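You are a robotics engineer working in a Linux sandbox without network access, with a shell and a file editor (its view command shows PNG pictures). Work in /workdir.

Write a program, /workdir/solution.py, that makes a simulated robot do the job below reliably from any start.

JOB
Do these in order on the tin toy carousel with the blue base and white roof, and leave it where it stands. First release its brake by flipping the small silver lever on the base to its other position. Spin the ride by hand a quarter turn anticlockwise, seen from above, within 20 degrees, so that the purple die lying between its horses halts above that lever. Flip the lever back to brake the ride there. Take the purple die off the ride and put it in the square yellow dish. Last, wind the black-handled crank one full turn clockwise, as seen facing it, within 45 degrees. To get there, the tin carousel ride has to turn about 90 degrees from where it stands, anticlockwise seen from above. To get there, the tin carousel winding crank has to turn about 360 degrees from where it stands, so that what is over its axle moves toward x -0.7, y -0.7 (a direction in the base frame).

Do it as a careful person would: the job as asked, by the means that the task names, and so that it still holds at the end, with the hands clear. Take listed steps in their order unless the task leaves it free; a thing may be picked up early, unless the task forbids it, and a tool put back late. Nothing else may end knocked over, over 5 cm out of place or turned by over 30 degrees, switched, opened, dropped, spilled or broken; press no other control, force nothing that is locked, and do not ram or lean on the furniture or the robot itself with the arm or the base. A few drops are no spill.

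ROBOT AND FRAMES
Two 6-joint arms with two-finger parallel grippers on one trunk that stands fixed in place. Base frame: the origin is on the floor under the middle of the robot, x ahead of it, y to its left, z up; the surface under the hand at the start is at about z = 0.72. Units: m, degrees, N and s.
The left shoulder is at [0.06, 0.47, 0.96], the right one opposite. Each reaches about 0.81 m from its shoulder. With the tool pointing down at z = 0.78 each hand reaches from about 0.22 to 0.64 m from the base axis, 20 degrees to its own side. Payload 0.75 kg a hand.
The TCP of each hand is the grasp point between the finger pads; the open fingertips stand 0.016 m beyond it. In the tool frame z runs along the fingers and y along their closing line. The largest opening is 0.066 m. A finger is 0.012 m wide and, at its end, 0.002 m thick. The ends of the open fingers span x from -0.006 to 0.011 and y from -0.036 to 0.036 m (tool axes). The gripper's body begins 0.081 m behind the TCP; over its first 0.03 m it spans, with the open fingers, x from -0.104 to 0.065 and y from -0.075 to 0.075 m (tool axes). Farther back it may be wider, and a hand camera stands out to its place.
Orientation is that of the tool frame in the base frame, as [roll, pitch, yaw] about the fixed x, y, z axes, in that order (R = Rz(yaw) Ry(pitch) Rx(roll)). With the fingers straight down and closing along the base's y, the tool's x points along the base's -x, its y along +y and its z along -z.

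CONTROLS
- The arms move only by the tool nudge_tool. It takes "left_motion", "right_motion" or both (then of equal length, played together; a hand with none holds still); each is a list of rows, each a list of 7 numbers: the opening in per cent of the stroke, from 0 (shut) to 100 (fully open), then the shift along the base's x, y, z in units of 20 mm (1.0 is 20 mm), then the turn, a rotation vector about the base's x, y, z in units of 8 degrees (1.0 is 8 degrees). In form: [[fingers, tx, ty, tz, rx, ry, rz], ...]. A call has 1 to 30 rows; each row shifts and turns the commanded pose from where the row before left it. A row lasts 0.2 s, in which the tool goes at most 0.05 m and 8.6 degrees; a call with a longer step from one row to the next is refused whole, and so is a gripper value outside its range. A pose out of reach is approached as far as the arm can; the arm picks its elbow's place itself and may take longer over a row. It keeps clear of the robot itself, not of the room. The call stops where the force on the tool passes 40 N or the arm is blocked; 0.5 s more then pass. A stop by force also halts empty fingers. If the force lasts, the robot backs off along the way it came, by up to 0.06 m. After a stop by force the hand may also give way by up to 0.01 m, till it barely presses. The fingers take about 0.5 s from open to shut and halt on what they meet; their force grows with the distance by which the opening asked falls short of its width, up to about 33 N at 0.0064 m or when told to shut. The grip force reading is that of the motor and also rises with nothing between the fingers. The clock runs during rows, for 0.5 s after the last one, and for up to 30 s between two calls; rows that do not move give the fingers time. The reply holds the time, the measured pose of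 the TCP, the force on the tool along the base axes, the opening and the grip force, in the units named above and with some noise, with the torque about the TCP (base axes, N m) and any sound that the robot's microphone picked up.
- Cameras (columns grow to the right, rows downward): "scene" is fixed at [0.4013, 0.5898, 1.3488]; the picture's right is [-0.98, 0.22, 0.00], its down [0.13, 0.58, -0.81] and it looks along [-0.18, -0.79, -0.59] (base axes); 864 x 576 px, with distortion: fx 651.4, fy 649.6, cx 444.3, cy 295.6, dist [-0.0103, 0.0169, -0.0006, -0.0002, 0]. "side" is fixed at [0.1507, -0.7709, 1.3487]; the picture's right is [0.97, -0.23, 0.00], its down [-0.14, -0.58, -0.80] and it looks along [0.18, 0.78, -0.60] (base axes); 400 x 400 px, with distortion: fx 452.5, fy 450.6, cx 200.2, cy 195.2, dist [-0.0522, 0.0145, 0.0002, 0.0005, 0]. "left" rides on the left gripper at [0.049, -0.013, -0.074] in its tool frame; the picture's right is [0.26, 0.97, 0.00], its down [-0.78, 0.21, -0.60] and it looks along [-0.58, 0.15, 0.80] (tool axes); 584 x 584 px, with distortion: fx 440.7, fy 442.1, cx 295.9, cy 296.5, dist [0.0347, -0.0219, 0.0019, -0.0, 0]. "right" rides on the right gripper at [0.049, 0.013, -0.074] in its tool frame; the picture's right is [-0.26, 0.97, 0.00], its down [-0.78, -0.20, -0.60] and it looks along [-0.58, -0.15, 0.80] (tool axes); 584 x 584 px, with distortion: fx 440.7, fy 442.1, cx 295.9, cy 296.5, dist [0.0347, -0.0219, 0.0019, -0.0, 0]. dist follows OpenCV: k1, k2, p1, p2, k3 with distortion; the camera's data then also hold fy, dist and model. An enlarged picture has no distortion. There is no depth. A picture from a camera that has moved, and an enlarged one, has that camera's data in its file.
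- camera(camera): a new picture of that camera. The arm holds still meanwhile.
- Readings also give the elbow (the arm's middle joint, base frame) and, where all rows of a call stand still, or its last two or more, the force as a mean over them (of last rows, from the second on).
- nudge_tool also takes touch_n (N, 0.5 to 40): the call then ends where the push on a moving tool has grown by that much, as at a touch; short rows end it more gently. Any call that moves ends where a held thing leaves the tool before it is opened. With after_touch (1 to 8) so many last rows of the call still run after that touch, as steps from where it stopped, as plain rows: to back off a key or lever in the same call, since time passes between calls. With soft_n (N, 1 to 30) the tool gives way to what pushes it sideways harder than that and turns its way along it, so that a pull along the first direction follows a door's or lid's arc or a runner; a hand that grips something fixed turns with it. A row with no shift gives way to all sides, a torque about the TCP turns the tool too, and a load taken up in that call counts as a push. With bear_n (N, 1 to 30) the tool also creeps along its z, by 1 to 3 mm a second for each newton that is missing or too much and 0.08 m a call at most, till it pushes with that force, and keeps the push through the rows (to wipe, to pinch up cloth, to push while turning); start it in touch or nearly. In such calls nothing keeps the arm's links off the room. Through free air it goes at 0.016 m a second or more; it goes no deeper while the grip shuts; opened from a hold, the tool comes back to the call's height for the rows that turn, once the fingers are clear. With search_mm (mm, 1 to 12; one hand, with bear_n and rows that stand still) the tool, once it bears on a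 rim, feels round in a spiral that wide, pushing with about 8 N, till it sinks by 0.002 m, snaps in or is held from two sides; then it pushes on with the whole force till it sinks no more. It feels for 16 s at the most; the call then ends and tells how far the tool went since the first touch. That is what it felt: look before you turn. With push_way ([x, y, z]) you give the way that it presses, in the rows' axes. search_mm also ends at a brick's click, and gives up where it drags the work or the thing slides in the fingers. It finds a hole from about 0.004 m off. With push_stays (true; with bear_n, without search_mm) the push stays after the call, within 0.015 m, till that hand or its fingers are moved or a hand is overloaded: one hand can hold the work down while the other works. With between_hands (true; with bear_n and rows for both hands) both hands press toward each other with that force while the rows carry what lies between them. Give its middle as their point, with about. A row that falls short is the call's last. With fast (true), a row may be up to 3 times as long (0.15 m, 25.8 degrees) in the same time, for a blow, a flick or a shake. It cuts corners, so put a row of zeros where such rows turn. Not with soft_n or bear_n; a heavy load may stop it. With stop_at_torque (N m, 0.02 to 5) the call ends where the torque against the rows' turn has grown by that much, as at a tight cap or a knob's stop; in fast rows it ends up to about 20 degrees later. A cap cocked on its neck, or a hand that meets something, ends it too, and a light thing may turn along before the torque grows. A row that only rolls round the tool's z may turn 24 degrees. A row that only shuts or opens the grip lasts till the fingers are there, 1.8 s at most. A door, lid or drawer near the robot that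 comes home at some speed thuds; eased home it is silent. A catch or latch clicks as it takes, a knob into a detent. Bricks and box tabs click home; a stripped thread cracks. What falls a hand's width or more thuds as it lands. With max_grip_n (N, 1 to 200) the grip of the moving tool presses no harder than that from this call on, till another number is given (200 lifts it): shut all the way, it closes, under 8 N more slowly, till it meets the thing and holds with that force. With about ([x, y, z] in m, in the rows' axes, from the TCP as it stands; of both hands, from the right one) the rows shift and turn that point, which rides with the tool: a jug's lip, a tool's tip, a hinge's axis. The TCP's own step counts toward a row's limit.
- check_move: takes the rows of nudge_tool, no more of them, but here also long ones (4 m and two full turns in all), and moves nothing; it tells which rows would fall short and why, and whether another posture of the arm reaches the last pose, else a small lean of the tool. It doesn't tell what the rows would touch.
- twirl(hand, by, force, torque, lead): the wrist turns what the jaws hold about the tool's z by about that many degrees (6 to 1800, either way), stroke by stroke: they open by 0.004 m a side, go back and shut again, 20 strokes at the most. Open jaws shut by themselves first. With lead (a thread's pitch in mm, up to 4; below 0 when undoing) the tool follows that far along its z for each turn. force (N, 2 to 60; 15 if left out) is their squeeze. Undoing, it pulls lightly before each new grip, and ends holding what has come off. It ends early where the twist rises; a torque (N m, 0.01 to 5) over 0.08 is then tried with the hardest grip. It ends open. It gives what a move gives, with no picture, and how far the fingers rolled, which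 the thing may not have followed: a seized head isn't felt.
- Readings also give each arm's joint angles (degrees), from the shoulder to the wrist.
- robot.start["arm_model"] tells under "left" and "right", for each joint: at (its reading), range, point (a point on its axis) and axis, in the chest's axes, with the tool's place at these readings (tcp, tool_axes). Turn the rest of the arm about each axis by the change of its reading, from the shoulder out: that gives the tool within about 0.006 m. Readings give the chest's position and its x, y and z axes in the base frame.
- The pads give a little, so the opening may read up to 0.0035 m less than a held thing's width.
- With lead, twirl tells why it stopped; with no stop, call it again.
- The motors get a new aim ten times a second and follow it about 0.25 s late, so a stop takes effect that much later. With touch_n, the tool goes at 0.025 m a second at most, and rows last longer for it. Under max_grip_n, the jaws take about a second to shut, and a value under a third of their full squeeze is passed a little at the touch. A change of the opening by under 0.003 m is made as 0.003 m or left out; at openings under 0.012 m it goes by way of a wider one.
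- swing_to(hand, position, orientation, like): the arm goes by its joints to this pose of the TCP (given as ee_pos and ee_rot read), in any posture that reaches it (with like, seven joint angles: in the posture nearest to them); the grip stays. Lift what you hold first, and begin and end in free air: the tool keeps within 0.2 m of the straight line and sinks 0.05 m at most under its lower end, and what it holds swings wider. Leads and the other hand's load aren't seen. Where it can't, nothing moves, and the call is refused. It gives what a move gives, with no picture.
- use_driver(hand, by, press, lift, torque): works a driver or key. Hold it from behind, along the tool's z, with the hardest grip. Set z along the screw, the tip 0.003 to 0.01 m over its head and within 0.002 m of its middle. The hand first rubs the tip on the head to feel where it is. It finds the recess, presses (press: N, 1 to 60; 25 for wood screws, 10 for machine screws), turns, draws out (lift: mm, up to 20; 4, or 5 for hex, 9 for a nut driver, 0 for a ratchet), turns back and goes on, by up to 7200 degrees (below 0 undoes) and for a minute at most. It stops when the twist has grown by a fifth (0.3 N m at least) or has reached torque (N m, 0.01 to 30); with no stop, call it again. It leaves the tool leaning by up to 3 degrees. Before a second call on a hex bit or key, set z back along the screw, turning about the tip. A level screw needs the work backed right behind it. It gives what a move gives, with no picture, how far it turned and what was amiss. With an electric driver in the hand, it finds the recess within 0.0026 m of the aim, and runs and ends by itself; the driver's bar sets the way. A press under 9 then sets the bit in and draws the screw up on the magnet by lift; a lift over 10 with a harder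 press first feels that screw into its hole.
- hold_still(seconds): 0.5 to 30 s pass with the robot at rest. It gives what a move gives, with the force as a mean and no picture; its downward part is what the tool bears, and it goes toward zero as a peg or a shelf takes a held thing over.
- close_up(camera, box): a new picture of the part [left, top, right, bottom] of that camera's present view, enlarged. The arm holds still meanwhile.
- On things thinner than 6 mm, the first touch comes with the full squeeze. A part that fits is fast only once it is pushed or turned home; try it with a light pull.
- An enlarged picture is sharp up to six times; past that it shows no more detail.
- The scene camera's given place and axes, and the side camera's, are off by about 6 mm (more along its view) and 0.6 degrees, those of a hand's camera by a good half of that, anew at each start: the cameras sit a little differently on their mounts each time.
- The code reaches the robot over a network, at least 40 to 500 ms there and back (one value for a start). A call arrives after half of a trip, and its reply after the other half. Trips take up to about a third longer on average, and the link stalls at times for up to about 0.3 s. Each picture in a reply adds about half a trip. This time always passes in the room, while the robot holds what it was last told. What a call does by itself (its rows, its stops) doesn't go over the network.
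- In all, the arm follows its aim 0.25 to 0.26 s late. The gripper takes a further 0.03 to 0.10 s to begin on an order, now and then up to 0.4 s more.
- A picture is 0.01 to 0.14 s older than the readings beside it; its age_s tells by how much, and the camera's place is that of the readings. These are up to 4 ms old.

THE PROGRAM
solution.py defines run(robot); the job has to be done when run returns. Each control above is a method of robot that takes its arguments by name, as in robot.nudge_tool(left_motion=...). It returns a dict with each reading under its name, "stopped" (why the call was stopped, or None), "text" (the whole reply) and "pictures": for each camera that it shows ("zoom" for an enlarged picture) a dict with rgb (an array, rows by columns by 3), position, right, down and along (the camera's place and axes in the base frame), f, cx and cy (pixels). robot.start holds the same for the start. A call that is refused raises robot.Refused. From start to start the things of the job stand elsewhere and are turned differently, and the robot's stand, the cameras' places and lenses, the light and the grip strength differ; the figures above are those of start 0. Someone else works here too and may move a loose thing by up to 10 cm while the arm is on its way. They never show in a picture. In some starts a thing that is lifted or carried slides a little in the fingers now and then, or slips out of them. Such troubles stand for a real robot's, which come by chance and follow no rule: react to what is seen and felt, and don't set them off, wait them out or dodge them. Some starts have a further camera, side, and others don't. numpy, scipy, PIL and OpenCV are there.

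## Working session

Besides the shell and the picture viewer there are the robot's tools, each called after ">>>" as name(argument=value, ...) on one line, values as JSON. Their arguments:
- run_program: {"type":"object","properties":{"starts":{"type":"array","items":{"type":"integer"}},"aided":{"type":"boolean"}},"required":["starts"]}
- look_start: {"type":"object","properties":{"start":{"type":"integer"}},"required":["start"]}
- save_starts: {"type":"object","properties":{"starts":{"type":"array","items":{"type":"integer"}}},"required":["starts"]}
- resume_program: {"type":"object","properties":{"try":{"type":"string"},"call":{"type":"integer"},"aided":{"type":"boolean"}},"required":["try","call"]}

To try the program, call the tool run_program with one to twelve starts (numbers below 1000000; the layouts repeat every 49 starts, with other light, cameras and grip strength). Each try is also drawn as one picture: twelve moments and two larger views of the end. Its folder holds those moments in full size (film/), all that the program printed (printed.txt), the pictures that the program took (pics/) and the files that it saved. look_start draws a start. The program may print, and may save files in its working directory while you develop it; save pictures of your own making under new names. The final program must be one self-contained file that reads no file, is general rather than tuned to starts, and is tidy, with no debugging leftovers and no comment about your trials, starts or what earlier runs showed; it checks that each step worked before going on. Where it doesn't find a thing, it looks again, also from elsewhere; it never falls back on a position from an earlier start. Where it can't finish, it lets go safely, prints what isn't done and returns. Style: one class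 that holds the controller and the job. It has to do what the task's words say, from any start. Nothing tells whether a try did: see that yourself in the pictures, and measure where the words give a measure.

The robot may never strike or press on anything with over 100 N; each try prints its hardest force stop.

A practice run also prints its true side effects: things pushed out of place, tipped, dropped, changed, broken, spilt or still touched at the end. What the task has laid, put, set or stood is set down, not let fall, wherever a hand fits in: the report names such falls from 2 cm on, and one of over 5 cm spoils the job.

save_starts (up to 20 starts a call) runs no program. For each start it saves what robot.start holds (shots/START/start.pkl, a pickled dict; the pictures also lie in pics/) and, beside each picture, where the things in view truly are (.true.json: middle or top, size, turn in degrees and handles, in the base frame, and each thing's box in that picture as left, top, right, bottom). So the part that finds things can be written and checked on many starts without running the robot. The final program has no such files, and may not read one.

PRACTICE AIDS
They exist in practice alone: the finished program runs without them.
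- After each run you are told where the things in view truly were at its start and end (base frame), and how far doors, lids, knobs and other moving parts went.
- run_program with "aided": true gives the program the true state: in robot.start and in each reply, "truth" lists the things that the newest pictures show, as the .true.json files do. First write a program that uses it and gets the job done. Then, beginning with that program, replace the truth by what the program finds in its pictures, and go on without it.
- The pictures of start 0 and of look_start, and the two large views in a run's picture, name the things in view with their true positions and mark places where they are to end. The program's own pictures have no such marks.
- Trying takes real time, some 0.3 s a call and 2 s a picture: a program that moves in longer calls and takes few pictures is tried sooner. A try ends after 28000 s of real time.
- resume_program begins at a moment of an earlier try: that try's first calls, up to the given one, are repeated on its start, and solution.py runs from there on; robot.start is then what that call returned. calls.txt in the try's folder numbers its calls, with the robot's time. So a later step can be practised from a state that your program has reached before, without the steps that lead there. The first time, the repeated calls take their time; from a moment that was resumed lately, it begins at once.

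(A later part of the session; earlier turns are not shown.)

```bash
cd /workdir; cat src/d_ctrl.py
```

```text
class Unfinished(Exception):
    """A try at a step has failed."""


class CarouselJob:
    """The controller of both arms and the job. Poses are in the carousel's frame unless said otherwise."""

    PARK = np.radians([10, -25, 105, 0, 100, 10])
    LEADS = np.radians([[-0.1, -1.8, -0.9, -0.2, -0.1, -0.2], [0.1, 0.0, 0.0, 0.2, 0.1, 0.2]])
    LEAD_SPREAD = np.radians([[0.3, 1.2, 0.4, 0.6, 0.6, 0.6], [0.3, 0.4, 0.5, 0.6, 0.6, 0.6]])
    LEARNING = np.array([0.3, 0.9, 0.7, 0.15, 0.25, 0.15])
    STIFFNESS = np.array([150, 150, 150, 90, 90, 90])
    YAW, RIDE, CRANK = 3, 4, 5

    def __init__(self, robot):
        self.robot = robot
        self.arms = {hand: make_arm(robot.start, hand) for hand in HANDS}
        self.left, self.right = self.arms.values()
        self.fixed_cameras = [name for name in ("scene", "side") if name in robot.start["pictures"]]
        self.gains = dict.fromkeys(robot.start["pictures"], 1)
        self.read(robot.start)
        # The estimate: the carousel's x, y, z and yaw, the angles of its ride and its crank,
        # then for each arm six joint offsets and the seat of its camera.
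        self.state = np.zeros(30)
        arm_spread = np.r_[np.radians([1.2, 1, 1, 3, 2, 3.5]), [0.004] * 3, [0.006] * 3]
        self.covariance = np.diag(np.r_[0, 0, 0.003, 0, 3, 3, arm_spread, arm_spread] ** 2)
        self.lever, self.die, self.dish, self.table = -LEVER_SWING, None, None, None
        self.braked, self.ride_goal, self.crank_goal, self.crank_push = None, None, None, 0.0
        self.located, self.setbacks, self.random = False, 0, np.random.default_rng(0)
        for index, arm in enumerate(self.arms.values()):
            arm.offsets, arm.seat = slice(6 + 12 * index, 12 + 12 * index), slice(12 + 12 * index, 18 + 12 * index)
            arm.home, arm.command, arm.opening, arm.leads = arm.joints, arm.joints, arm.width, self.LEADS.copy()
            arm.other, arm.way_out, arm.parked, arm.calibrated = self.arms[HANDS[1 - index]], [], False, False
            arm.view = make_view(robot.start["pictures"][arm.hand])
            self.seat_camera(arm)

    @property
    def ride(self):
        return self.state[self.RIDE]

    @property
    def crank(self):
        return self.state[self.CRANK]

    def toy(self, state=None):
        """The carousel's frame in the base frame."""
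        x, y, z, yaw = (self.state if state is None else state)[:4]
        return frame((x, y, TABLE_Z + z)) @ turn(Z, yaw)

    def solids(self):
        return carousel(self.lever, self.ride, self.crank)

    def doubt(self, shift=0.0, yaw=0.0, ride=0.0, crank=0.0):
        """Widens the estimate's spread, after something may have moved."""
        self.covariance[:6, :6] += np.diag(np.array([shift, shift, 0, yaw, ride, crank]) ** 2)

    # ------------------------------------------------------------ moving

    def read(self, reply):
        self.reply = reply
        for hand, arm in self.arms.items():
            arm.joints = np.radians(reply[f"{hand}_joint angles"])[JOINTS]
            axes = Rotation.from_euler("xyz", reply[f"{hand}_ee_rot"], degrees=True).as_matrix()
            self.refine_joints(arm, frame(reply[f"{hand}_ee_pos"], axes), 0.005)
            arm.width = reply[f"{hand}_gripper_width"]

    @staticmethod
    def refine_joints(arm, reading, limit):
        """The tool's pose is read more finely than the joints are."""
        arm.reading, finer = reading, solve(arm, reading, arm.joints)
        if finer is not None and np.abs(finer - arm.joints).max() < limit:
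            arm.joints = finer

    def true_joints(self, arm):
        return arm.joints + self.state[arm.offsets]

    def tool(self, arm):
        """Where the tool truly is."""
        return inverse(self.toy()) @ forward(arm, self.true_joints(arm))

    def send(self, arm, commands, pause=2, **options):
        """Plays a list of motor commands, split into rows that the robot takes. Tells whether all of them ran."""
        rows = []
        for command in commands:
            start, poses = arm.command, [forward(arm, arm.command)]
            size = step_between(poses[0], forward(arm, command))
            count = int(max(np.linalg.norm(size[:3]) / 0.04, np.linalg.norm(size[3:]) / 0.13)) + 1
            poses += [forward(arm, start + (command - start) * k / count) for k in range(1, count + 1)]
            rows += [step_between(a, b) / np.repeat([0.02, np.radians(8)], 3) for a, b in zip(poses, poses[1:])]
            arm.command = command
        percent = float(np.clip(100 * arm.opening / STROKE, 0, 100))
        rows = [[percent, *row.tolist()] for row in rows + [np.zeros(6)] * pause]
        for first in range(0, len(rows), 30):
            self.read(self.robot.nudge_tool(**{f"{arm.hand}_motion": rows[first:first + 30]}, **options))
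            if self.reply["stopped"]:
                arm.command, arm.other.command = arm.joints, arm.other.joints
                return False
        return True

    def grip(self, arm, opening, force=200):
        arm.opening = opening
        self.send(arm, [], pause=5, max_grip_n=force)

    def follow(self, arm, poses, pushes=None):
        """Goes through the poses, pushing with the given forces. Tells whether it got through.

        Each motor is led by as much as friction and weight hold it back. Free moves refine these leads;
        each longer move first trims them, since a touch on the way inflates them.
        """
        if len(poses) > 1:
            arm.leads = np.clip(arm.leads, self.LEADS - self.LEAD_SPREAD, self.LEADS + self.LEAD_SPREAD)
        path = track(arm, [self.toy() @ pose for pose in poses], self.true_joints(arm))
        if path is None:
            raise Unfinished(f"the {arm.hand} arm can't reach")
        commands, here, lead, way = [], arm.joints, np.clip(arm.command - arm.joints, *arm.leads), np.zeros(6)
        for index, joints in enumerate(path):
            step = joints - self.state[arm.offsets] - here
            moving = np.abs(step) > 0.001
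            here, way = here + moving * step, np.where(moving, np.sign(step), way)
            lead = np.where(moving, np.where(way > 0, arm.leads[1], arm.leads[0]), lead)
            commands.append(here + lead)
            if pushes is not None:
                tool, points, axes = chain(arm, joints)
                torques = np.cross(axes, tool[:3, 3] - points) @ self.toy()[:3, :3] @ pushes[index]
                commands[-1] += torques / self.STIFFNESS
        done = self.send(arm, commands)
        if done and pushes is None:
            change = self.LEARNING * np.clip(here - arm.joints, -0.03, 0.03)
            arm.leads += change * np.array([way < 0, way > 0]) + 0.4 * change * np.array([way > 0, way < 0])
            arm.leads = np.sort(np.clip(arm.leads, self.LEADS - 0.03, self.LEADS + 0.03), axis=0)
        return done

    def glide(self, arm, pose, tolerance=0.002, spacing=0.01, corrections=3, shortfall=0.004):
        """Moves the tool along a straight line and corrects what is left of the way."""
        for poses in [straight(self.tool(arm), pose, spacing)] + [[pose]] * corrections:
            if not self.follow(arm, poses):
                raise Unfinished(f"the {arm.hand} hand was stopped")
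            error = step_between(self.tool(arm), pose)
            distance = np.linalg.norm(error[:3])
            if distance < tolerance and np.linalg.norm(error[3:]) < 0.01 + 5 * tolerance:
                return
        if distance > tolerance + shortfall:
            raise Unfinished(f"the {arm.hand} hand is held back")

    def swing(self, arm, joints, longest=1.2):
        """Goes by the joints to true joint positions; in shorter swings where the robot refuses a long one."""
        start = self.true_joints(arm)
        lead = np.where(joints > start, arm.leads[1], arm.leads[0])
        arm.parked = False
        for stop in np.linspace(start, joints, int(np.abs(joints - start).max() / longest) + 2)[1:]:
            command = stop - self.state[arm.offsets] + lead
            pose = forward(arm, command)
            try:
                self.read(self.robot.swing_to(
                    hand=arm.hand, position=pose[:3, 3].tolist(), like=np.insert(np.degrees(command), 2, 0).tolist(),
                    orientation=Rotation.from_matrix(pose[:3, :3]).as_euler("xyz", degrees=True).tolist()))
            except self.robot.Refused:
                if longest < 0.3:
                    raise
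                self.swing(arm, stop, longest / 2.5)
                continue
            if self.reply["stopped"] or np.abs(command - arm.joints)[:3].max() > 0.12:
                arm.command, arm.other.command = arm.joints, arm.other.joints
                raise Unfinished(f"the {arm.hand} arm was stopped on its way")
            arm.command = command

    # ------------------------------------------------------------ planning

    def surroundings(self, arm, touched=None):
        """A function that gives the distances of points from all that this arm must keep clear of."""
        toy, other = self.toy(), arm.other
        controls = [(lever_frame(self.lever), LEVER), (crank_frame(self.crank), CRANK)]
        hand = cKDTree(apply(self.tool(other), np.r_[HAND_BODY, finger_points(other.opening)]))
        links = cKDTree(apply(inverse(toy), link_points(other, self.true_joints(other))))

        def distances(points):
            return np.min([points[:, 2], box_distance(apply(toy, points), *ROBOT_STAND),
                           box_distance(points, *FAR_SIDE), body_distance(points), horse_distance(points, self.ride),
                           *(shape_distance(points, pose, shape) for pose, shape in controls if shape is not touched),
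                           self.dish_distance(points), hand.query(points, distance_upper_bound=0.1)[0] - 0.025,
                           links.query(points, distance_upper_bound=0.15)[0] - 0.06], 0)

        return distances

    def dish_distance(self, points):
        """Distances from the wall of the dish, once that has been found."""
        if self.dish is None:
            return np.ones(len(points))
        local = apply(inverse(self.dish), points)
        section = np.c_[np.abs(local[:, :2]).max(1), local[:, 2]]
        return box_distance(section, (DISH_SIDE / 2 - 0.006, -1), (DISH_SIDE / 2, DISH_HEIGHT))

    @staticmethod
    def hand_room(distances, poses, opening):
        """The least distances of the hand's body and of its fingers from the surroundings."""
        return [distances(np.concatenate([apply(pose, points) for pose in poses])).min()
                for points in (HAND_BODY, finger_points(opening))]

    def link_room(self, arm, distances, joints):
        return distances(apply(inverse(self.toy()), link_points(arm, joints))).min() - LINK_R

    def travel(self, arm, goal):
        """Swings to true joint positions, by way of up to two others where the direct way isn't clear."""
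        start, distances = self.true_joints(arm), self.surroundings(arm)

        def room(joints):
            pose = inverse(self.toy()) @ forward(arm, joints)
            return min(self.link_room(arm, distances, joints), *self.hand_room(distances, [pose], arm.opening))

        def clear(first, second, wanted):
            """Near a tight start or goal, less room has to do."""
            for joints in np.linspace(first, second, int(np.abs(second - first).max() / 0.08) + 3)[1:-1]:
                eased = [gap - 0.003 + wanted * np.abs(joints - end).max() for end, gap in ends]
                if room(joints) < min(wanted, *eased):
                    return False
            return True

        def detour(share, size):
            joints = start + (goal - start) * share
            tool, points, axes = chain(arm, joints)
            outward = polar(1, azimuth_of((tool - self.toy())[:3, 3]))
            sizes = self.random.uniform(0, size, 3) * np.r_[1, self.random.integers(0, 2, 2)]
            shift = sizes @ [Z, -tool[:3, 2], outward] + self.random.normal(0, size / 10, 3)
            slopes = np.cross(axes[:3], tool[:3, 3] - points[:3]).T
            return joints + np.r_[np.linalg.lstsq(slopes, shift, rcond=None)[0].clip(-0.8, 0.8), 0, 0, 0]

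        ends = [(joints, room(joints)) for joints in (start, goal)]
        routes = [(), (0.5,), (0,), (1,), (0.1, 0.9), (0, 1)] * 60
        for attempt, shares in enumerate(routes):
            stops = [detour(share, min(0.25, 0.06 + 0.004 * attempt)) for share in shares] + [goal]
            inside = all((arm.limits[:, 0] < stop).all() and (stop < arm.limits[:, 1]).all() for stop in stops)
            wanted = np.interp(attempt, (30, 300), (0.04, 0.015))
            if inside and all(clear(first, second, wanted) for first, second in zip([start] + stops, stops)):
                for stop in stops:
                    self.swing(arm, stop)
                return
        raise Unfinished(f"there is no clear way for the {arm.hand} arm")

    def choose(self, arm, plans):
        """The best of some plans that the arm can carry out, with the joints at its first pose, or None.

        A plan has a list of tool poses and a merit, in metres of clearance. Stretched or straight joints
        and long swings count against it; after setbacks chance has a say, so that other plans get tried.
        """
        best, distances = None, self.surroundings(arm)
        for plan in plans:
            plan.merit += self.random.normal(0, 0.0004 * self.setbacks)
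        for plan in sorted(plans, key=lambda plan: -plan.merit):
            if best and plan.merit < best.score + 0.002:
                break
            poses = [self.toy() @ pose for ends in zip(plan.poses, plan.poses[1:]) for pose in straight(*ends, 0.025)]
            for joints in postures(arm, self.toy() @ plan.poses[0]):
                path = track(arm, poses, joints)
                if path is None:
                    continue
                path = np.array([joints] + path)
                slack = np.min([path - arm.limits[:, 0], arm.limits[:, 1] - path])
                score = plan.merit - (0.04 * max(0, 0.45 - np.abs(path[:, 4]).min()) + 0.04 * max(0, 0.25 - slack)
                                      + 0.02 * max(0, 0.9 - path[:, 2].min())
                                      + 0.0004 * np.abs(joints - self.true_joints(arm)).sum())
                if ((not best or score > best.score)
                        and min(self.link_room(arm, distances, joints) for joints in path[::2]) > 0.01):
                    best = SimpleNamespace(**vars(plan), score=score, joints=joints)
        return best

    def can_follow(self, arm, poses):
        """Tells whether the arm can go through the poses from where it is, with room to spare."""
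        path = track(arm, [self.toy() @ pose for pose in poses], self.true_joints(arm))
        if path is None or np.min([path - arm.limits[:, 0], arm.limits[:, 1] - path]) < 0.1:
            return False
        distances = self.surroundings(arm)
        wanted = np.minimum(0.015, np.array(self.hand_room(distances, [self.tool(arm)], arm.width)) - 0.003)
        return (np.abs(path)[:, [2, 4]].min() > 0.35 and (self.hand_room(distances, poses, arm.width) > wanted).all()
                and min(self.link_room(arm, distances, joints) for joints in path[::2]) > 0.01)

    def begin(self, arm, plan):
        """Takes the hand to a plan's first pose."""
        if plan is None:
            raise Unfinished(f"the {arm.hand} hand finds no way to its work")
        if plan.opening != arm.opening:
            self.grip(arm, plan.opening)
        self.travel(arm, plan.joints)

    def back_out(self, arm):
        """Leaves a tight place by the way that was noted on going in."""
        while arm.way_out:
            try:
                self.follow(arm, straight(self.tool(arm), arm.way_out.pop(0), 0.012))
            except Unfinished:
                continue

    def park(self, arm):
        self.back_out(arm)
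        if not arm.parked:
            (self.travel if self.located else self.swing)(arm, self.PARK)
            arm.parked = True

    def face(self, arm, target, distance, azimuths, elevations, marks=None):
        """Points the hand's camera at the target, with the marks in sight if it can. Tells whether it got there."""
        aim = frame(arm.mount[:3, 3], Rotation.align_vectors([arm.mount[:3, :3] @ (0, -0.22, 1)], [Z])[0].as_matrix())
        marks, distances, plans = [target] if marks is None else marks, self.surroundings(arm), []
        for azimuth, elevation, roll in grid(azimuths, elevations, range(0, 360, 45)):
            pose = tool_pose(target, azimuth + 180, elevation, roll) @ frame(-distance * Z) @ inverse(aim)
            room = min(self.hand_room(distances, [pose], arm.opening))
            view = SimpleNamespace(pose=pose @ arm.mount, covers=self.covers(arm, 0.006), focal=1.25 * arm.view.focal,
                                   centre=arm.view.centre, size=arm.view.size)
            if room > 0.025:
                merit = (0.2 * min(room, 0.05) + 0.1 * in_sight(view, marks).mean()
                         + self.random.normal(0, 0.003 * self.setbacks))
                plans.append(SimpleNamespace(poses=[pose], merit=merit))
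        plan = self.choose(arm, plans)
        if plan:
            self.travel(arm, plan.joints)
        return plan is not None

    # ------------------------------------------------------------ seeing

    def mount(self, arm, state):
        return displaced(arm.mount, state[arm.seat])

    def covers(self, arm, margin):
        """The fingers in the frame of the hand's camera."""
        return placed(inverse(self.mount(arm, self.state)), fingers(arm.width, margin))

    def camera_pose(self, arm, state):
        return inverse(self.toy(state)) @ forward(arm, arm.joints + state[arm.offsets]) @ self.mount(arm, state)

    def seat_camera(self, arm):
        """Finds from the fingers' outlines where the camera sits on the hand, and from their colour its cast."""
        arm.mount = inverse(arm.reading) @ arm.view.pose

        def build(seat):
            return placed(inverse(frame(seat) @ arm.mount), fingers(arm.width))

        span, results = np.linspace(-0.009, 0.009, 13), []
        for depth in span[::2]:
            seats = grid(span, span, [depth])
            guess = seats[np.argmax(shift_scores(arm.view, build(np.zeros(3)), -seats @ arm.mount[:3, :3], 5))]
            results.append(fit(arm.view, build, guess, np.zeros(3), 0.004 ** 2 * np.eye(3), (12, 8, 5)))
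        result = max(results, key=lambda result: result.hits)
        arm.seat_fits = results  # DEV
        if result.match > 0.6:
            index = np.arange(3) + arm.seat.start
            self.state[index] = result.values
            self.covariance[index, index] = 0.0007 ** 2
            mask = silhouette(arm.view, build(result.values)) & (arm.view.maps["dark"] > 0.5)
            cast = (arm.view.colours[mask].sum(0) + FINGER_TINT) / FINGER_TINT
            self.gains[arm.hand] = (cast[1] / cast) ** 0.8

    def take_view(self, camera):
        view = make_view(self.robot.camera(camera=camera)["pictures"][camera], self.gains[camera])
        if camera in self.arms:
            arm = self.arms[camera]
            self.refine_joints(arm, view.pose @ inverse(arm.mount), 0.02)
            view.pose, view.covers = self.camera_pose(arm, self.state), self.covers(arm, 0.002)
        else:
            view.pose = inverse(self.toy()) @ view.pose
        view.camera = camera
        return view

    def close_up(self, view, point, radius):
        """An enlarged picture of what lies around a point in the view that was taken last."""
        point = apply(inverse(view.pose), point)
        half = np.clip(radius * view.focal[0] / point[2], view.size[0] / 12, view.size[1] / 3)
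        middle = np.clip(project(view, point), half, view.size - 1 - half)
        reply = self.robot.close_up(camera=view.camera, box=np.r_[middle - half, middle + half].astype(int).tolist())
        zoom = make_view(reply["pictures"]["zoom"], self.gains[view.camera])
        zoom.pose = view.pose @ inverse(view.given_pose) @ zoom.given_pose
        zoom.covers = placed(inverse(zoom.pose) @ view.pose, view.covers)
        return zoom

    def sight(self, arm, state):
        """The camera's pose, and how that pose and the angles of ride and crank change with the estimate."""
        pose = self.camera_pose(arm, state)
        slopes = np.array([step_between(pose, self.camera_pose(arm, state + step)) / 1e-5
                           for step in 1e-5 * np.eye(len(state))]).T
        return pose, np.r_[slopes, np.eye(len(state))[[self.RIDE, self.CRANK]]]

    def look(self, arm, strict=True):
        """Fits the carousel to a new picture of the hand's camera and refines the estimate with it."""
        view = self.take_view(arm.hand)
        self.doubt(0.0005, 0.15, 0.1, 0.1)
        self.covariance[arm.offsets, arm.offsets] += 0.002 ** 2 * np.eye(6)
        noise = np.diag(np.repeat([0.0004, 0.0015, 0.7], [3, 3, 2]) ** 2)
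        pose, slopes = self.sight(arm, self.state)
        spread = 2 * slopes @ self.covariance @ slopes.T + 9 * noise

        def build(values):
            solids = carousel(self.lever, self.ride + values[6], self.crank + values[7])
            return placed(inverse(displaced(pose, values)), solids)

        span = np.linspace(-1, 1, 13) * min(0.045, 2 * np.sqrt(np.diag(spread)[:3].max()))
        shifts = grid(span, span, span[::2])
        shift = shifts[np.argmax(shift_scores(view, build(np.zeros(8)), shifts, 6))]
        result = fit(view, build, np.r_[-pose[:3, :3] @ shift, np.zeros(5)], np.zeros(8), spread, (30, 20, 12, 8, 5))
        view.result = result  # DEV
        if result.points < 30 or (result.match < 0.42 and not strict):
            return view
        if result.match < 0.42:
            self.located = False
            raise Unfinished("the carousel isn't where it was")
        seen = displaced(pose, result.values)
        error = np.linalg.inv(result.information + np.diag([1.0] * 6 + [1e-4] * 2)) + noise
        state = self.state
        for _ in range(3):
            pose, slopes = self.sight(arm, state)
            gain = self.covariance @ slopes.T @ np.linalg.inv(slopes @ self.covariance @ slopes.T + error)
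            miss = np.r_[step_between(pose, seen), result.values[6:]]
            miss[:6] += slopes[:6] @ (state - self.state)
            state = self.state + gain @ miss
        self.state, self.covariance = state, self.covariance - gain @ slopes @ self.covariance
        view.pose = self.camera_pose(arm, state)
        return view

    def search(self, view):
        """Looks for the carousel all over a picture and takes its place from there. Tells whether it is found."""
        to_camera = inverse(self.toy() @ view.pose)
        span = np.linspace(-0.1, 0.1, 21)
        shifts, fits = grid(span, span, [0], [0]), []

        def build(values):
            return placed(to_camera @ self.toy(values), self.solids())

        def refit(guess, reaches):
            return fit(view, build, guess, guess, np.diag(np.array([0.03, 0.03, 0.005, 3]) ** 2), reaches)

        for middle in grid((0.42, 0.62), (-0.2, 0, 0.2), [0], [self.state[self.YAW]]):
            scores = shift_scores(view, build(middle), shifts[:, :3] @ to_camera[:3, :3].T, 6)
            fits.append((scores.max(), middle + shifts[np.argmax(scores)]))
        best = max((refit(guess, (16, 10, 6)) for _, guess in sorted(fits, key=lambda pair: -pair[0])[:3]),
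                   key=lambda result: result.hits * result.match)
        turns = np.arange(-40, 41, 4)
        scores = scan(view, lambda yaw: placed(view.pose, build(best.values + (0, 0, 0, yaw))), turns)
        best = refit(best.values + (0, 0, 0, turns[np.argmax(scores - 0.0005 * np.abs(turns))]), (6, 4))
        view.result = best  # DEV
        if best.match < 0.5 or best.hits < 60:
            return False
        self.state[[0, 1, self.YAW]] = best.values[[0, 1, 3]]
        self.doubt(0.012, 3)
        return True

    def locate(self):
        """Finds the carousel with a fixed camera, or else with a hand's camera from high above."""
        for arm in self.arms.values():
            self.park(arm)
        for camera in self.fixed_cameras + list(HANDS):
            if camera in self.arms:
                self.swing(self.arms[camera], self.arms[camera].home)
            found = self.search(self.take_view(camera))
            if camera in self.arms:
                self.park(self.arms[camera])
            if found:
                self.located, self.left.calibrated, self.right.calibrated = True, False, False
                return
        raise Unfinished("the carousel isn't to be seen")

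    def survey(self, arm):
        """Looks at the whole carousel from the front. The left hand reads off its crank, the right its lever."""
        self.back_out(arm)
        if not self.located:
            self.locate()
        self.park(arm.other)
        if not self.holds_die(arm) and arm.opening < STROKE:
            self.grip(arm, STROKE)
        marks = [polar(0.155, 180, 0.03), polar(0.155, 180, 0.07), polar(0.195, CRANK_AZIMUTH, 0.01)] * 3
        marks += [polar(0.1, *place) for place in grid((120, 180, 240), (0.11, 0.17))] + [polar(0.12, 180, 0.25)]
        target, azimuths = polar(0.08, 165, 0.09), (175, 190, 205)
        if arm is self.left:
            target, azimuths = polar(0.09, 155, 0.08), (158, 168, 180)
            marks += [apply(crank_frame(angle), (0.18, 0, -CRANK_THROW)) for angle in range(0, 360, 60)]
        if not self.face(arm, target, 0.34, azimuths, (20, 30), marks):
            raise Unfinished(f"the {arm.hand} hand gets no view of the carousel")
        view = self.look(arm)
        self.read_ride(view)
        (self.read_crank if arm is self.left else self.read_lever)(view)
        arm.calibrated = True
        return self.look(arm)

    def read_lever(self, view):
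        """Seen from above, the lowered lever is paler than the base all along; of the raised one just the end is."""
        wall = np.array([polar(DRUM_R, *place) for place in grid((166, 169, 191, 194), (0.025, 0.035, 0.045))])
        top = grid(np.linspace(-0.026, -0.01, 9), (-0.002, 0, 0.002), [0.003])
        end = grid((-0.028, -0.026, -0.024), (-0.002, 0, 0.002), (0, 0.002))
        top, end = apply(lever_frame(-LEVER_SWING), top), apply(lever_frame(LEVER_SWING), end)
        if not in_sight(view, np.r_[top, end]).all() or in_sight(view, wall).sum() < 3:
            raise Unfinished("the lever isn't to be seen")
        wall, top, end = (colour_at(view, "pale", points) for points in (wall, top, end))
        lowered, raised = np.quantile(top, 0.2) - np.median(wall), end.mean() - np.median(wall)
        view.lever_scores = lowered, raised  # DEV
        if not (lowered > 0.7 or lowered < 0.5 < raised):
            raise Unfinished("the lever's position can't be told")
        self.lever = -LEVER_SWING if lowered > 0.7 else LEVER_SWING

    def read_crank(self, view):
        angles = self.crank + np.arange(-180, 180, 6)
        scores = scan(view, lambda angle: placed(crank_frame(angle), CRANK) + unlit(BASE), angles)
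        view.crank_scores = scores  # DEV
        if scores.max() < 0.3:
            raise Unfinished("the crank isn't to be seen")
        self.reset_angle(self.CRANK, angles[np.argmax(scores)], 9)

    def read_ride(self, view):
        """The outlines tell the ride's angle up to quarter turns; the horses' colours tell the rest."""
        angles = self.ride + np.arange(-45, 45, 3)
        scores = scan(view, lambda angle: placed(turn(Z, angle), RIDE) + unlit(BASE), angles)
        view.ride_scores = scores  # DEV
        angles = angles[np.argmax(scores)] + np.array([0, 90, -90, 180])
        flank, votes = grid([HORSE_R], np.linspace(-0.012, 0.012, 5), (0.152, 0.158)), np.array([4.0, 0, 0, 0])
        for index, angle in enumerate(angles):
            for azimuth, colour in HORSE_COLOURS:
                if abs(wrapped(angle + azimuth - azimuth_of(view.pose[:3, 3]))) < 85:
                    votes[index] += (colour_at(view, colour, apply(turn(Z, angle + azimuth), flank)) - 0.3).sum()
        view.quarter_scores = votes  # DEV
        self.reset_angle(self.RIDE, angles[np.argmax(votes)], 4.5)

    def reset_angle(self, index, angle, slack):
        if abs(angle - self.state[index]) > slack:
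            self.state[index] = angle
            self.covariance[index, index] += (1.5 * slack) ** 2
```

```bash
cd /workdir; cat src/x_debug.py src/mk.sh src/mkfinal.sh src/e25.py src/e23.py src/e27.py dev/tr.sh; cd dev; ./tr.sh 63 360 putting | head -150
```

```text
# ================================================================ debug
import pickle,time,traceback
np.set_printoptions(precision=4,suppress=True,linewidth=170)
RESUME=None
LOG=open('trace.txt','w')
def say(*a): print(*a,file=LOG,flush=True)
def draw(view,solids,im=None):
    if im is None: im=view.rgb[:,:,::-1].copy()
    sol=placed(inverse(view.pose),[(c or 'x',v) for c,v in solids])
    for e in outlines(view,sol,3):
        for u in e.pixels.round().astype(int): im[u[1],u[0]]=(0,255,0) if e.colour!='x' else (255,255,0)
    return im
class Spy:
    def __init__(s,robot):
        s.r=robot; s.start=robot.start if RESUME is None else pickle.load(open('/workdir/shots/%d/start.pkl'%RESUME,'rb')); s.Refused=robot.Refused; s.tr={}; s.n=0; s.log=[]; s.keep(robot.start)
    def keep(s,r):
        for t in r.get('truth',[]): s.tr[t['name']]=t
    def __getattr__(s,k):
        def call(**kw):
            try: r=getattr(s.r,k)(**kw)
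            except s.Refused as e: say('   REFUSED',k,str(e)[:300]); raise
            s.n+=1; s.keep(r)
            s.log.append((k,kw,{a:b for a,b in r.items() if a!='pictures'}))
            if r.get('stopped'): say('   STOPPED',s.n,r['stopped'][:110])
            if r.get('heard'): say('   HEARD',s.n,r['heard'])
            return r
        return call
    def truth(s):
        try: return '| T lev %.0f ride %.1f crank %.0f c %s y %.0f'%(s.tr['tin carousel brake lever']['now'],s.tr['tin carousel ride']['now'],s.tr['tin carousel winding crank']['now'],s.tr['tin carousel ride']['centre'][:2],s.tr['tin carousel']['yaw']+135)
        except KeyError: return ''
class Dev(CarouselJob):
    def __init__(s,robot):
        s.views={}; s.last_view=None
        super().__init__(Spy(robot))
    def take_view(s,camera):
        v=super().take_view(camera); s.last_view=v; v.n=s.robot.n; s.views[v.n]=(camera,v.pose,v.covers,s.lever,s.ride,s.crank,dict(s.robot.tr),s.toy()); s.snap(v); return v
    def look(s,arm,*a,**k):
        before=s.tool(arm)
        try: return super().look(arm,*a,**k)
        finally:
            w=s.last_view; d=step_between(before,s.tool(arm)); s.views[w.n]=(arm.hand,w.pose,w.covers,s.lever,s.ride,s.crank,dict(s.robot.tr),s.toy())
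            say(' look',s.robot.n,arm.hand[0],'m %.2f h %d'%(w.result.match,w.result.hits),'jump',(d[:3]*1e3).round(1),'%.1f'%np.degrees(np.linalg.norm(d[3:])),'ride %.1f crank %.0f yaw %.1f'%(s.ride,s.crank,s.state[3]),s.robot.truth())
            s.snap(w)
    def read_lever(s,v):
        try: super().read_lever(v)
        finally: say('  parts lever',s.lever,np.round(getattr(v,'lever_scores',0),2),'ride %.2f/%.2f'%(v.ride_scores.max(),np.median(v.ride_scores)),np.round(v.quarter_scores,1))
    def read_crank(s,v):
        try: super().read_crank(v)
        finally: say('  parts Crank %.2f/%.2f'%(v.crank_scores.max(),np.median(v.crank_scores)),'ride %.2f/%.2f'%(v.ride_scores.max(),np.median(v.ride_scores)),np.round(v.quarter_scores,1))
    def spot_die(s,v,near=None):
        d=super().spot_die(v,near); t=s.robot.tr.get('game die')
        if d is None: say('  die none',v.n)
        else:
            say('  die',v.n,(d[:3,3]*1e3).round(1),'yaw %.0f sc %.2f'%(azimuth_of(d[:3,0])%90,v.score),'' if t is None else 'T %s yaw %.0f'%((apply(inverse(s.truetoy()),t['centre'])*1e3).round(0),(t['yaw']-s.state[3])%90)); s.snap(v,placed(d,DIE))
        return d
    def spot_dish(s,v):
        d=super().spot_dish(v); t=s.robot.tr.get('finished badge dish')
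        if d is None: say('  dish none',v.n)
        else: say('  dish',v.n,(d[:3,3]*1e3).round(1),'' if t is None else 'T %s'%(apply(inverse(s.truetoy()),t['centre'])*1e3).round(0)); s.snap(v,placed(d,DISH))
        return d
    def close_up(s,view,*a):
        v=super().close_up(view,*a); s.last_view=v; v.n=s.robot.n; s.views[v.n]=(view.camera,v.pose,v.covers,s.lever,s.ride,s.crank,dict(s.robot.tr),s.toy()); s.snap(v); return v
    def truetoy(s):
        try: return frame((*s.robot.tr['tin carousel ride']['centre'][:2],TABLE_Z))@turn(Z,s.robot.tr['tin carousel']['yaw']+135)
        except KeyError: return s.toy()
    def shows_dish(s,v,d):
        r=super().shows_dish(v,d); say('  overlap',v.n,r,'%d/%d'%v.overlap); s.snap(v,placed(d,DISH)); return r
    def choose(s,arm,plans):
        t=time.process_time(); p=super().choose(arm,plans)
        say('  plan',arm.hand[0],len(plans),'%.1fs'%(time.process_time()-t),None if p is None else '%s merit %.1f score %.1f q %s'%(np.array(getattr(p,'name',())),p.merit*1e3,p.score*1e3,np.degrees(p.joints).round()))
        return p
    def glide(s,arm,pose,*a,**k):
        n=s.robot.n
        try: super().glide(arm,pose,*a,**k)
        finally: say('  glide',n,s.robot.n,arm.hand[0],'err',(step_between(pose,s.tool(arm))[:3]*1e3).round(1),s.forces(arm),s.robot.truth())
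    def follow(s,arm,poses,pushes=None):
        r=super().follow(arm,poses,pushes)
        if pushes is not None: say('  push',s.robot.n,arm.hand[0],'%.0f'%np.linalg.norm(pushes[-1]),'err',(step_between(poses[-1],s.tool(arm))[:3]*1e3).round(0),s.forces(arm),s.robot.truth())
        return r
    def grip(s,arm,*a,**k):
        super().grip(arm,*a,**k); say('  grip',s.robot.n,arm.hand[0],s.forces(arm))
    def forces(s,arm): return 'F %s w %.1f g %.0f'%(np.round(s.reply[arm.hand+'_force']),arm.width*1e3,s.reply[arm.hand+'_grip_force'])
    def note(s,*w):
        if w[0]=='step': say('STEP',s.robot.n,w[1])
        else: say('     ',w[0],'%.0f'%s.crank,np.round(w[1:],1),'hold',np.round(s.reply['right_force']))
    def recover(s):
        say('SETBACK',s.robot.n,traceback.format_exc().strip().split('\n')[-1]); super().recover()
        if s.robot.n>420: s.setbacks=9
    def snap(s,w,extra=()):
        w.extra=getattr(w,'extra',[])+list(extra)
        im=draw(w,s.solids()+w.extra)
        cv2.putText(im,'%d'%w.n,(5,25),0,0.8,(0,255,255),2); cv2.imwrite('v%03d.jpg'%w.n,im)
def resume(j):
    j.read(j.robot.r.start)
    for a in j.arms.values(): a.command=a.joints; a.opening=a.width
    j.robot.camera(camera='scene'); j.robot.camera(camera='side')
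    t=j.robot.tr; j.state[:2]=t['tin carousel ride']['centre'][:2]; j.state[j.RIDE]=t['tin carousel ride']['now']; j.doubt(0.003,1); j.located=True
    j.braked,j.ride_goal,j.crank_goal=-25,90,360; j.table=frame(j.toy()[:3,3])
def run(robot):
    j=Dev(robot)
    try: exp(j)
    finally: pickle.dump(j.robot.log,open('log.pkl','wb')); pickle.dump(j.views,open('views.pkl','wb')); print('cpu %.0f'%time.process_time())
#!/bin/bash
cd /workdir/src; cat a_geometry.py b_vision.py c_kin.py d_ctrl.py f_job.py x_debug.py $1 > ../solution.py; python -m py_compile ../solution.py
#!/bin/bash
cd /workdir/src; (cat a_geometry.py b_vision.py c_kin.py d_ctrl.py f_job.py | grep -v '# DEV$'; printf '\n\ndef run(robot):\n    CarouselJob(robot).run()\n') > ../solution.py; python -m py_compile ../solution.py; awk 'length>120{print FILENAME": "FNR": "length}' ../solution.py; wc -l ../solution.py
def exp(j):
    j.keep_ride=j.wind_crank=lambda: True
    j.run()
RESUME=39
def exp(j):
    resume(j)
    for _ in range(2):
        j.find_die()
        for a in j.arms.values(): j.park(a)
        j.draw_die(*j.choose_hand(j.draw_plans(),-0.002))
    j.find_die(); j.finish()
RESUME=311
def exp(j):
    resume(j); arm=j.left
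    j.survey(j.right); j.survey(arm)
    first=True; out=[]
    for heading,pitch,roll,dz in [(-9,19,0,0),(-13,19,0,0),(-17,19,0,0),(-13,19,0,-2),(-13,19,0,3),(-13,17,0,0),(-13,15,0,0),(-13,13,0,0),(-13,11,0,0),(-13,23,0,0),(-13,19,12,2),(-13,19,-12,2),(-13,19,0,0)]:
        ride=j.ride-90
        def pose(back): return turn(Z,ride)@frame(polar(-back,heading,0.004+dz*1e-3+0.08*back+max(0,back-0.05)))@pad_pose((-0.024,-0.010,0.1228),heading,pitch,roll,0.0)
        plan=SimpleNamespace(poses=[pose(b) for b in (0.11,0.05,0)],opening=0.027,merit=0)
        if first: j.begin(arm,j.choose(arm,[plan])); first=False
        try:
            j.glide(arm,pose(0.04),0.003); j.doubt(0.002,1,3); j.look(arm,False); ride=j.ride-90
            j.glide(arm,pose(0.008),0.0015,0.005)
            c0=np.array(j.robot.tr['tin carousel ride']['centre']); p0=pose(0)
            for d in np.arange(-0.004,0.02,0.002):
                goal=frame(polar(d,heading+ride))@p0
                j.follow(arm,[goal],[np.zeros(3)]); e=turn(Z,-heading-ride)[:3,:3]@(j.tool(arm)-goal)[:3,3]
                say('     ',round(d*1e3),(e*1e3).round(1),j.forces(arm))
                if e[0]<-0.0035: break
            j.doubt(0.002,1,3); j.look(arm,False)
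            t=turn(Z,90-j.ride)@j.tool(arm); out.append((t,arm.width))
            say('PROBE',heading,pitch,roll,dz,'tip',(pad_point(t,0)*1e3).round(1),'head %.1f pitch %.1f'%(azimuth_of(t[:3,2]),-np.degrees(np.arcsin(t[2,2]))),'w %.1f'%(arm.width*1e3),'ride %+.1f'%(j.ride-90-ride),'toy',((np.array(j.robot.tr['tin carousel ride']['centre'])-c0)*1e3).round()[:2])
        except Unfinished as e: say('PROBE fail',e)
        j.follow(arm,straight(j.tool(arm),pose(0.04)))
    pickle.dump(out,open('probes.pkl','wb'))
#!/bin/bash
# tr.sh RUN START [from-step] [to-step]
f=$(printf "/workdir/runs/%03d_start%s/trace.txt" $1 $2)
if [ -n "$3" ]; then sed -n "/STEP.*$3/,/STEP.*${4:-zzzz}/p" $f; else cat $f; fi | sed -E 's/ +/ /g; s/\. / /g; s/\.\]/]/g; s/\[ /[/g; s/-0 /0 /g' | cut -c1-150
STEP 89 putting the die in the dish
 dish none 90
 overlap 91 True 479/490
 dish 91 [-142.7 -407.4 0 ] T [-134 -392 12]
 plan r 110 0.0s [] merit 110.0 score 108.7 q [59 26 96 -40 85 -114]
 overlap 95 True 500/524
 dish 95 [-130.9 -392 0 ] T [-134 -392 12]
 plan r 30 0.0s [] merit 93.1 score 91.9 q [92 36 92 -78 80 -17]
 look 98 r m 0.92 h 303 jump [-0.6 1.1 -0.1] 0.2 ride 90.1 crank -2 yaw -0.9 | T lev 0 ride 89.9 crank 0 c [0.521, 0.051] y 0
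 parts lever -25 [1.9 0.34] ride 0.62/0.41 [9 0 -5.2 -1.8]
 look 99 r m 0.91 h 301 jump [0 0 0] 0.0 ride 90.2 crank -2 yaw -0.9 | T lev 0 ride 89.9 crank 0 c [0.521, 0.051] y 0
 die 99 [-23.8 -10.1 122.8] yaw 33 sc 0.91 T [-24 -10 123] yaw 36
 die 100 [-25.2 -10.3 122.8] yaw 34 sc 0.76 T [-24 -10 123] yaw 36
 dish none 99
 plan r 11 0.1s None
 plan l 11 0.0s [-11.8149 19 4 1.7 5.2043 -2.1589] merit -24.1 score -26.4 q [69 26 112 -102 54 -44]
 grip 103 l F [0 0 -10] w 25.1 g 0
 look 107 l m 0.86 h 162 jump [0.4 -1.2 -0.5] 0.3 ride 90.7 crank -2 yaw -0.7 | T lev 0 ride 89.9 crank 0 c [0.521, 0.051] y 0
 die 107 [-23.6 -10.5 122.8] yaw 37 sc 0.94 T [-24 -10 123] yaw 36
 glide 107 108 l err [-0.7 0.8 -0.8] F [-8 12 7] w 25.1 g 0 | T lev 0 ride 89.9 crank 0 c [0.521, 0.051] y 0
 look 109 l m 0.83 h 126 jump [0 -0.4 -0.5] 0.2 ride 90.8 crank -2 yaw -0.7 | T lev 0 ride 89.9 crank 0 c [0.521, 0.051] y 0
 die 109 [-24 -10.8 122.8] yaw 37 sc 0.91 T [-24 -10 123] yaw 36
 glide 109 113 l err [-0.2 -0.1 -2.1] F [-1 2 -7] w 25.1 g 0 | T lev 0 ride 89.9 crank 0 c [0.521, 0.051] y 0
 look 114 l m 0.85 h 63 jump [-0.3 0.4 -0.1] 0.2 ride 90.4 crank -2 yaw -0.7 | T lev 0 ride 89.9 crank 0 c [0.521, 0.051] y 0
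 die 114 [-24.8 -10.8 122.8] yaw 37 sc 0.74 T [-24 -10 123] yaw 36
 glide 114 115 l err [-1.4 -0.3 -0.1] F [-14 16 8] w 25.1 g 0 | T lev 0 ride 92.5 crank 0 c [0.521, 0.051] y 0
 grip 116 l F [-10 7 4] w 0.0 g 4
 grip 117 l F [-10 8 4] w 0.0 g 4
 grip 118 l F [-8 8 6] w 6.1 g 0
SETBACK 120 <run_path>.Unfinished: the die isn't in the fingers
STEP 120 putting the die in the dish
 plan r 30 0.0s [] merit 95.1 score 93.2 q [92 36 92 -78 80 -17]
 look 126 r m 0.82 h 273 jump [-1.8 0.4 0 ] 0.5 ride 86.5 crank -2 yaw -0.7 | T lev 0 ride 75.3 crank 0 c [0.523, 0.051] y 0
 parts lever -25 [1.91 0.25] ride 0.59/0.39 [8.4 0 -5.5 -1.1]
 look 127 r m 0.91 h 313 jump [-0.2 0.1 0 ] 0.0 ride 76.0 crank -2 yaw -0.7 | T lev 0 ride 75.3 crank 0 c [0.523, 0.051] y 0
 die none 127
 plan r 43 0.0s [] merit 116.0 score 113.8 q [28 25 82 28 49 -114]
 look 132 r m 0.86 h 304 jump [3.3 1.3 0.3] 0.3 ride 76.1 crank -2 yaw -0.9 | T lev 0 ride 75.3 crank 0 c [0.523, 0.051] y 0
 die 132 [-20.4 -11.6 122.8] yaw 25 sc 0.78 T [-21 -12 123] yaw 30
 die 133 [-21.4 -11.5 122.8] yaw 28 sc 0.79 T [-21 -12 123] yaw 30
 dish none 132
 plan r 5 0.0s None
 plan l 5 0.0s [-25.8655 19 4 1.7 0.097 -4.1268] merit -57.9 score -60.3 q [60 19 126 -131 44 -28]
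 grip 136 l F [2 0 -8] w 65.7 g 0
 plan l 24 0.0s [] merit 107.7 score 105.0 q [77 -8 147 -83 32 122]
 look 139 l m 0.76 h 277 jump [1.4 1.6 0.3] 0.7 ride 76.0 crank -2 yaw -0.5 | T lev 0 ride 75.3 crank 0 c [0.523, 0.051] y 0
 parts Crank 0.64/-0.00 ride 0.43/0.29 [8.3 0 -5 -0.9]
 look 140 l m 0.76 h 277 jump [0.3 0.7 0.1] 0.1 ride 76.0 crank -2 yaw -0.4 | T lev 0 ride 75.3 crank 0 c [0.523, 0.051] y 0
 grip 141 l F [2 -1 7] w 25.1 g 0
 look 146 l m 0.87 h 162 jump [-0.3 -0.6 -0.6] 0.1 ride 75.9 crank -2 yaw -0.4 | T lev 0 ride 75.3 crank 0 c [0.523, 0.051] y 0
 die 146 [-21.3 -11.9 122.8] yaw 31 sc 0.86 T [-21 -12 123] yaw 29
 glide 146 147 l err [-0.1 0.2 -0.2] F [-8 11 7] w 25.1 g 0 | T lev 0 ride 75.3 crank 0 c [0.523, 0.051] y 0
 look 148 l m 0.92 h 142 jump [-0.4 0 -0.2] 0.1 ride 75.8 crank -2 yaw -0.4 | T lev 0 ride 75.3 crank 0 c [0.523, 0.051] y 0
 die 148 [-21.2 -12.6 122.8] yaw 32 sc 0.84 T [-21 -12 123] yaw 29
 glide 148 150 l err [0.6 -0.2 0.2] F [-6 11 8] w 25.1 g 0 | T lev 0 ride 76.0 crank 0 c [0.523, 0.051] y 0
 look 151 l m 0.83 h 63 jump [-0.6 0.3 0 ] 0.1 ride 76.0 crank -2 yaw -0.4 | T lev 0 ride 76.0 crank 0 c [0.523, 0.051] y 0
 die 151 [-21.4 -12.9 122.8] yaw 31 sc 0.77 T [-21 -12 123] yaw 30
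 glide 151 153 l err [-1.2 -1.2 1.5] F [-15 13 9] w 25.1 g 0 | T lev 0 ride 79.8 crank 0 c [0.528, 0.047] y 0
 grip 154 l F [-12 11 8] w 0.0 g 0
 grip 155 l F [-13 10 8] w 0.0 g 0
 grip 156 l F [-13 12 7] w 6.1 g 0
SETBACK 158 <run_path>.Unfinished: the die isn't in the fingers
STEP 158 putting the die in the dish
 REFUSED swing_to it found no way there; nothing moved
 plan r 30 0.0s [] merit 96.7 score 94.7 q [87 26 98 -59 61 58]
 look 167 r m 0.78 h 241 jump [-7.4 4.2 0.2] 0.3 ride 69.1 crank -2 yaw -0.5 | T lev 0 ride 62.9 crank 0 c [0.53, 0.047] y 0
 parts lever -25 [1.93 0.02] ride 0.46/0.20 [8.1 0 -3 0 ]
 look 168 r m 0.83 h 255 jump [-0.1 0.4 -0.1] 0.1 ride 63.6 crank -2 yaw -0.4 | T lev 0 ride 62.9 crank 0 c [0.53, 0.047] y 0
 die 168 [-16.6 -7 122.8] yaw 14 sc 0.52 T [-22 -8 123] yaw 12
 die 169 [-21.4 -6.5 122.8] yaw 17 sc 0.67 T [-22 -8 123] yaw 12
 dish none 168
 plan r 3 0.0s None
 plan l 3 0.0s [-38.3674 19 4 1.7 -0.6427 -4.907 ] merit -82.0 score -90.1 q [48 16 131 -166 38 -8]
 grip 172 l F [3 0 8] w 66.1 g 0
 plan l 24 0.0s [] merit 120.4 score 117.7 q [77 -6 146 -83 32 122]
 look 175 l m 0.76 h 280 jump [-0.2 1.6 0.2] 0.4 ride 63.5 crank -2 yaw -0.2 | T lev 0 ride 62.9 crank 0 c [0.53, 0.047] y 0
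 parts Crank 0.67/-0.00 ride 0.45/0.31 [8.4 0 -5.1 -1.5]
 look 176 l m 0.75 h 276 jump [0.2 0.5 0.1] 0.1 ride 63.5 crank -2 yaw -0.2 | T lev 0 ride 62.9 crank 0 c [0.53, 0.047] y 0
 grip 177 l F [1 -2 6] w 25.5 g 0
 look 182 l m 0.97 h 176 jump [0.4 -0.2 -0.7] 0.2 ride 63.5 crank -2 yaw -0.1 | T lev 0 ride 62.9 crank 0 c [0.53, 0.047] y 0
 die 182 [-22.7 -7.3 122.8] yaw 13 sc 0.93 T [-22 -8 123] yaw 12
 glide 182 183 l err [0.7 -0.1 -1.4] F [-9 9 8] w 25.5 g 0 | T lev 0 ride 62.9 crank 0 c [0.53, 0.047] y 0
 look 184 l m 0.90 h 133 jump [-0.5 0 -0.3] 0.1 ride 63.4 crank -2 yaw -0.1 | T lev 0 ride 62.9 crank 0 c [0.53, 0.047] y 0
 die 184 [-22.8 -7.9 122.8] yaw 14 sc 0.89 T [-22 -8 123] yaw 12
 glide 184 186 l err [-0.3 -0.5 -0.6] F [3 -2 -9] w 25.5 g 0 | T lev 0 ride 63.8 crank 0 c [0.53, 0.047] y 0
 look 187 l m 0.85 h 61 jump [-0.3 0.4 0.2] 0.1 ride 63.5 crank -2 yaw -0.1 | T lev 0 ride 63.8 crank 0 c [0.53, 0.047] y 0
 die 187 [-23.1 -8.3 122.8] yaw 15 sc 0.82 T [-22 -8 123] yaw 13
 glide 187 189 l err [0.8 0.1 2 ] F [-16 17 10] w 25.1 g 0 | T lev 0 ride 67.2 crank 0 c [0.535, 0.042] y 1
 grip 190 l F [-13 12 11] w 22.4 g 1
 grip 191 l F [-10 10 6] w 0.0 g 26
 grip 192 l F [-9 10 6] w 6.1 g 0
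SETBACK 194 <run_path>.Unfinished: the die isn't in the fingers
STEP 194 putting the die in the dish
 plan r 30 0.0s [] merit 98.0 score 96.3 q [81 23 89 -44 64 36]
 look 201 r m 0.91 h 294 jump [-10 6.2 0.6] 0.4 ride 62.3 crank -2 yaw 0.3 | T lev 0 ride 61.0 crank 0 c [0.541, 0.042] y 1
 parts lever -25 [1.87 0.48] ride 0.65/0.36 [7.8 0 -3 0 ]
 look 202 r m 0.91 h 294 jump [-0.2 0.1 -0.1] 0.0 ride 62.1 crank -2 yaw 0.3 | T lev 0 ride 61.0 crank 0 c [0.541, 0.042] y 1
 die none 202
 plan r 43 0.0s [] merit 129.8 score 127.9 q [32 19 91 19 39 -94]
 look 207 r m 0.85 h 303 jump [2 0.6 0.8] 0.3 ride 62.0 crank -2 yaw 0.2 | T lev 0 ride 61.0 crank 0 c [0.541, 0.042] y 1
 die 207 [-19.4 -12.1 122.8] yaw 16 sc 0.86 T [-20 -13 123] yaw 21
 die 208 [-20 -11.8 122.8] yaw 19 sc 0.80 T [-20 -13 123] yaw 21
 dish none 207
 plan r 0 0.0s None
 plan l 0 0.0s None
SETBACK 210 <run_path>.Unfinished: no hand gets at the die
STEP 210 putting the die in the dish
 plan r 30 0.0s [] merit 95.8 score 94.0 q [73 12 104 -36 39 68]
 look 212 r m 0.89 h 358 jump [-0.6 0.2 -0.8] 0.2 ride 61.9 crank -2 yaw 0.0 | T lev 0 ride 61.0 crank 0 c [0.541, 0.042] y 1
 parts lever -25 [1.85 0.38] ride 0.60/0.49 [8 0 -3 0]
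 look 213 r m 0.91 h 363 jump [0 0 0] 0.0 ride 61.8 crank -2 yaw -0.0 | T lev 0 ride 61.0 crank 0 c [0.541, 0.042] y 1
 die none 213
 plan r 43 0.0s [] merit 140.7 score 138.1 q [19 41 60 -140 -75 97]
 look 218 r m 0.80 h 305 jump [-0.2 -1.4 0 ] 0.2 ride 61.8 crank -2 yaw 0.1 | T lev 0 ride 61.0 crank 0 c [0.541, 0.042] y 1
 die 218 [-19.9 -10.9 122.8] yaw 15 sc 0.75 T [-20 -13 123] yaw 21
 die 219 [-20.1 -10.4 122.8] yaw 17 sc 0.78 T [-20 -13 123] yaw 21
 dish none 218
 plan r 2 0.0s [71.8482 19 4 1.7 -3.068 -5.7041] merit -125.3 score -127.2 q [29 30 104 111 43 45]
 plan l 2 0.0s None
 grip 223 r F [12 2 10] w 25.1 g 0
 look 227 r m 0.91 h 177 jump [-0.5 0.6 -0.3] 0.2 ride 61.5 crank -2 yaw 0.1 | T lev 0 ride 61.0 crank 0 c [0.541, 0.042] y 1
 die 227 [-20.1 -12.2 122.8] yaw 21 sc 0.89 T [-20 -13 123] yaw 21
 glide 227 228 r err [1 1.3 -1 ] F [-14 -10 7] w 25.1 g 0 | T lev 0 ride 61.0 crank 0 c [0.541, 0.042] y 1
 look 229 r m 0.91 h 128 jump [-0.2 -0.1 0.1] 0.2 ride 61.5 crank -2 yaw 0.1 | T lev 0 ride 61.0 crank 0 c [0.541, 0.042] y 1
 die 229 [-20 -11.9 122.8] yaw 20 sc 0.87 T [-20 -13 123] yaw 21
 glide 229 233 r err [-0.6 -0.4 -1.2] F [-9 -8 -8] w 24.3 g 0 | T lev 0 ride 64.8 crank 0 c [0.541, 0.042] y 1
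 look 234 r m 0.81 h 65 jump [-0.2 0 -0.3] 0.3 ride 64.7 crank -2 yaw 0.1 | T lev 0 ride 64.8 crank 0 c [0.541, 0.042] y 1
 die 234 [-19.1 -14.1 122.8] yaw 22 sc 0.70 T [-19 -14 123] yaw 25
 glide 234 236 r err [4.1 -3.9 -0.1] F [-18 -19 8] w 23.2 g 0 | T lev 0 ride 67.0 crank 0 c [0.546, 0.051] y 1
 grip 237 r F [-9 -7 5] w 0.0 g 3
 grip 238 r F [-8 -8 5] w 0.0 g 2
 grip 239 r F [-12 -10 6] w 6.1 g 0
SETBACK 241 <run_path>.Unfinished: the die isn't in the fingers
STEP 241 putting the die in the dish
 grip 242 r F [12 8 -8] w 66.1 g 0
 plan r 30 0.0s [] merit 113.0 score 110.8 q [83 39 62 -41 83 41]
 look 248 r m 0.91 h 293 jump [-8.2 -4.9 0.1] 1.2 ride 65.2 crank -2 yaw 1.1 | T lev 0 ride 64.7 crank 0 c [0.55, 0.054] y 2
 parts lever -25 [1.78 1.67] ride 0.67/0.44 [8.1 0 -5.4 -0.8]
 look 249 r m 0.90 h 292 jump [-0.2 -0.1 0.1] 0.0 ride 65.2 crank -2 yaw 1.1 | T lev 0 ride 64.7 crank 0 c [0.55, 0.054] y 2
 die none 249
 plan r 43 0.0s [] merit 141.1 score 138.8 q [16 39 76 68 54 157]
 look 254 r m 0.93 h 270 jump [1.1 -2.1 0.7] 0.5 ride 65.4 crank -2 yaw 1.3 | T lev 0 ride 64.7 crank 0 c [0.55, 0.054] y 2
 die 254 [-22 -6.8 122.8] yaw 22 sc 0.64 T [-22 -8 123] yaw 27
 die 255 [-22.1 -6.8 122.8] yaw 24 sc 0.78 T [-22 -8 123] yaw 27
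 dish none 254
 plan r 6 0.0s None
 plan l 6 0.0s [-36.6489 19 4 1.7 0.9461 -3.9387] merit -49.1 score -53.9 q [48 17 128 -160 38 -12]
 grip 259 l F [-1 0 -10] w 66.1 g 0
 plan l 24 0.0s [] merit 128.0 score 125.3 q [74 -5 144 -84 31 121]
 look 262 l m 0.77 h 279 jump [-2 0.4 -0.9] 0.8 ride 65.3 crank -2 yaw 1.3 | T lev 0 ride 64.7 crank 0 c [0.55, 0.054] y 2
```

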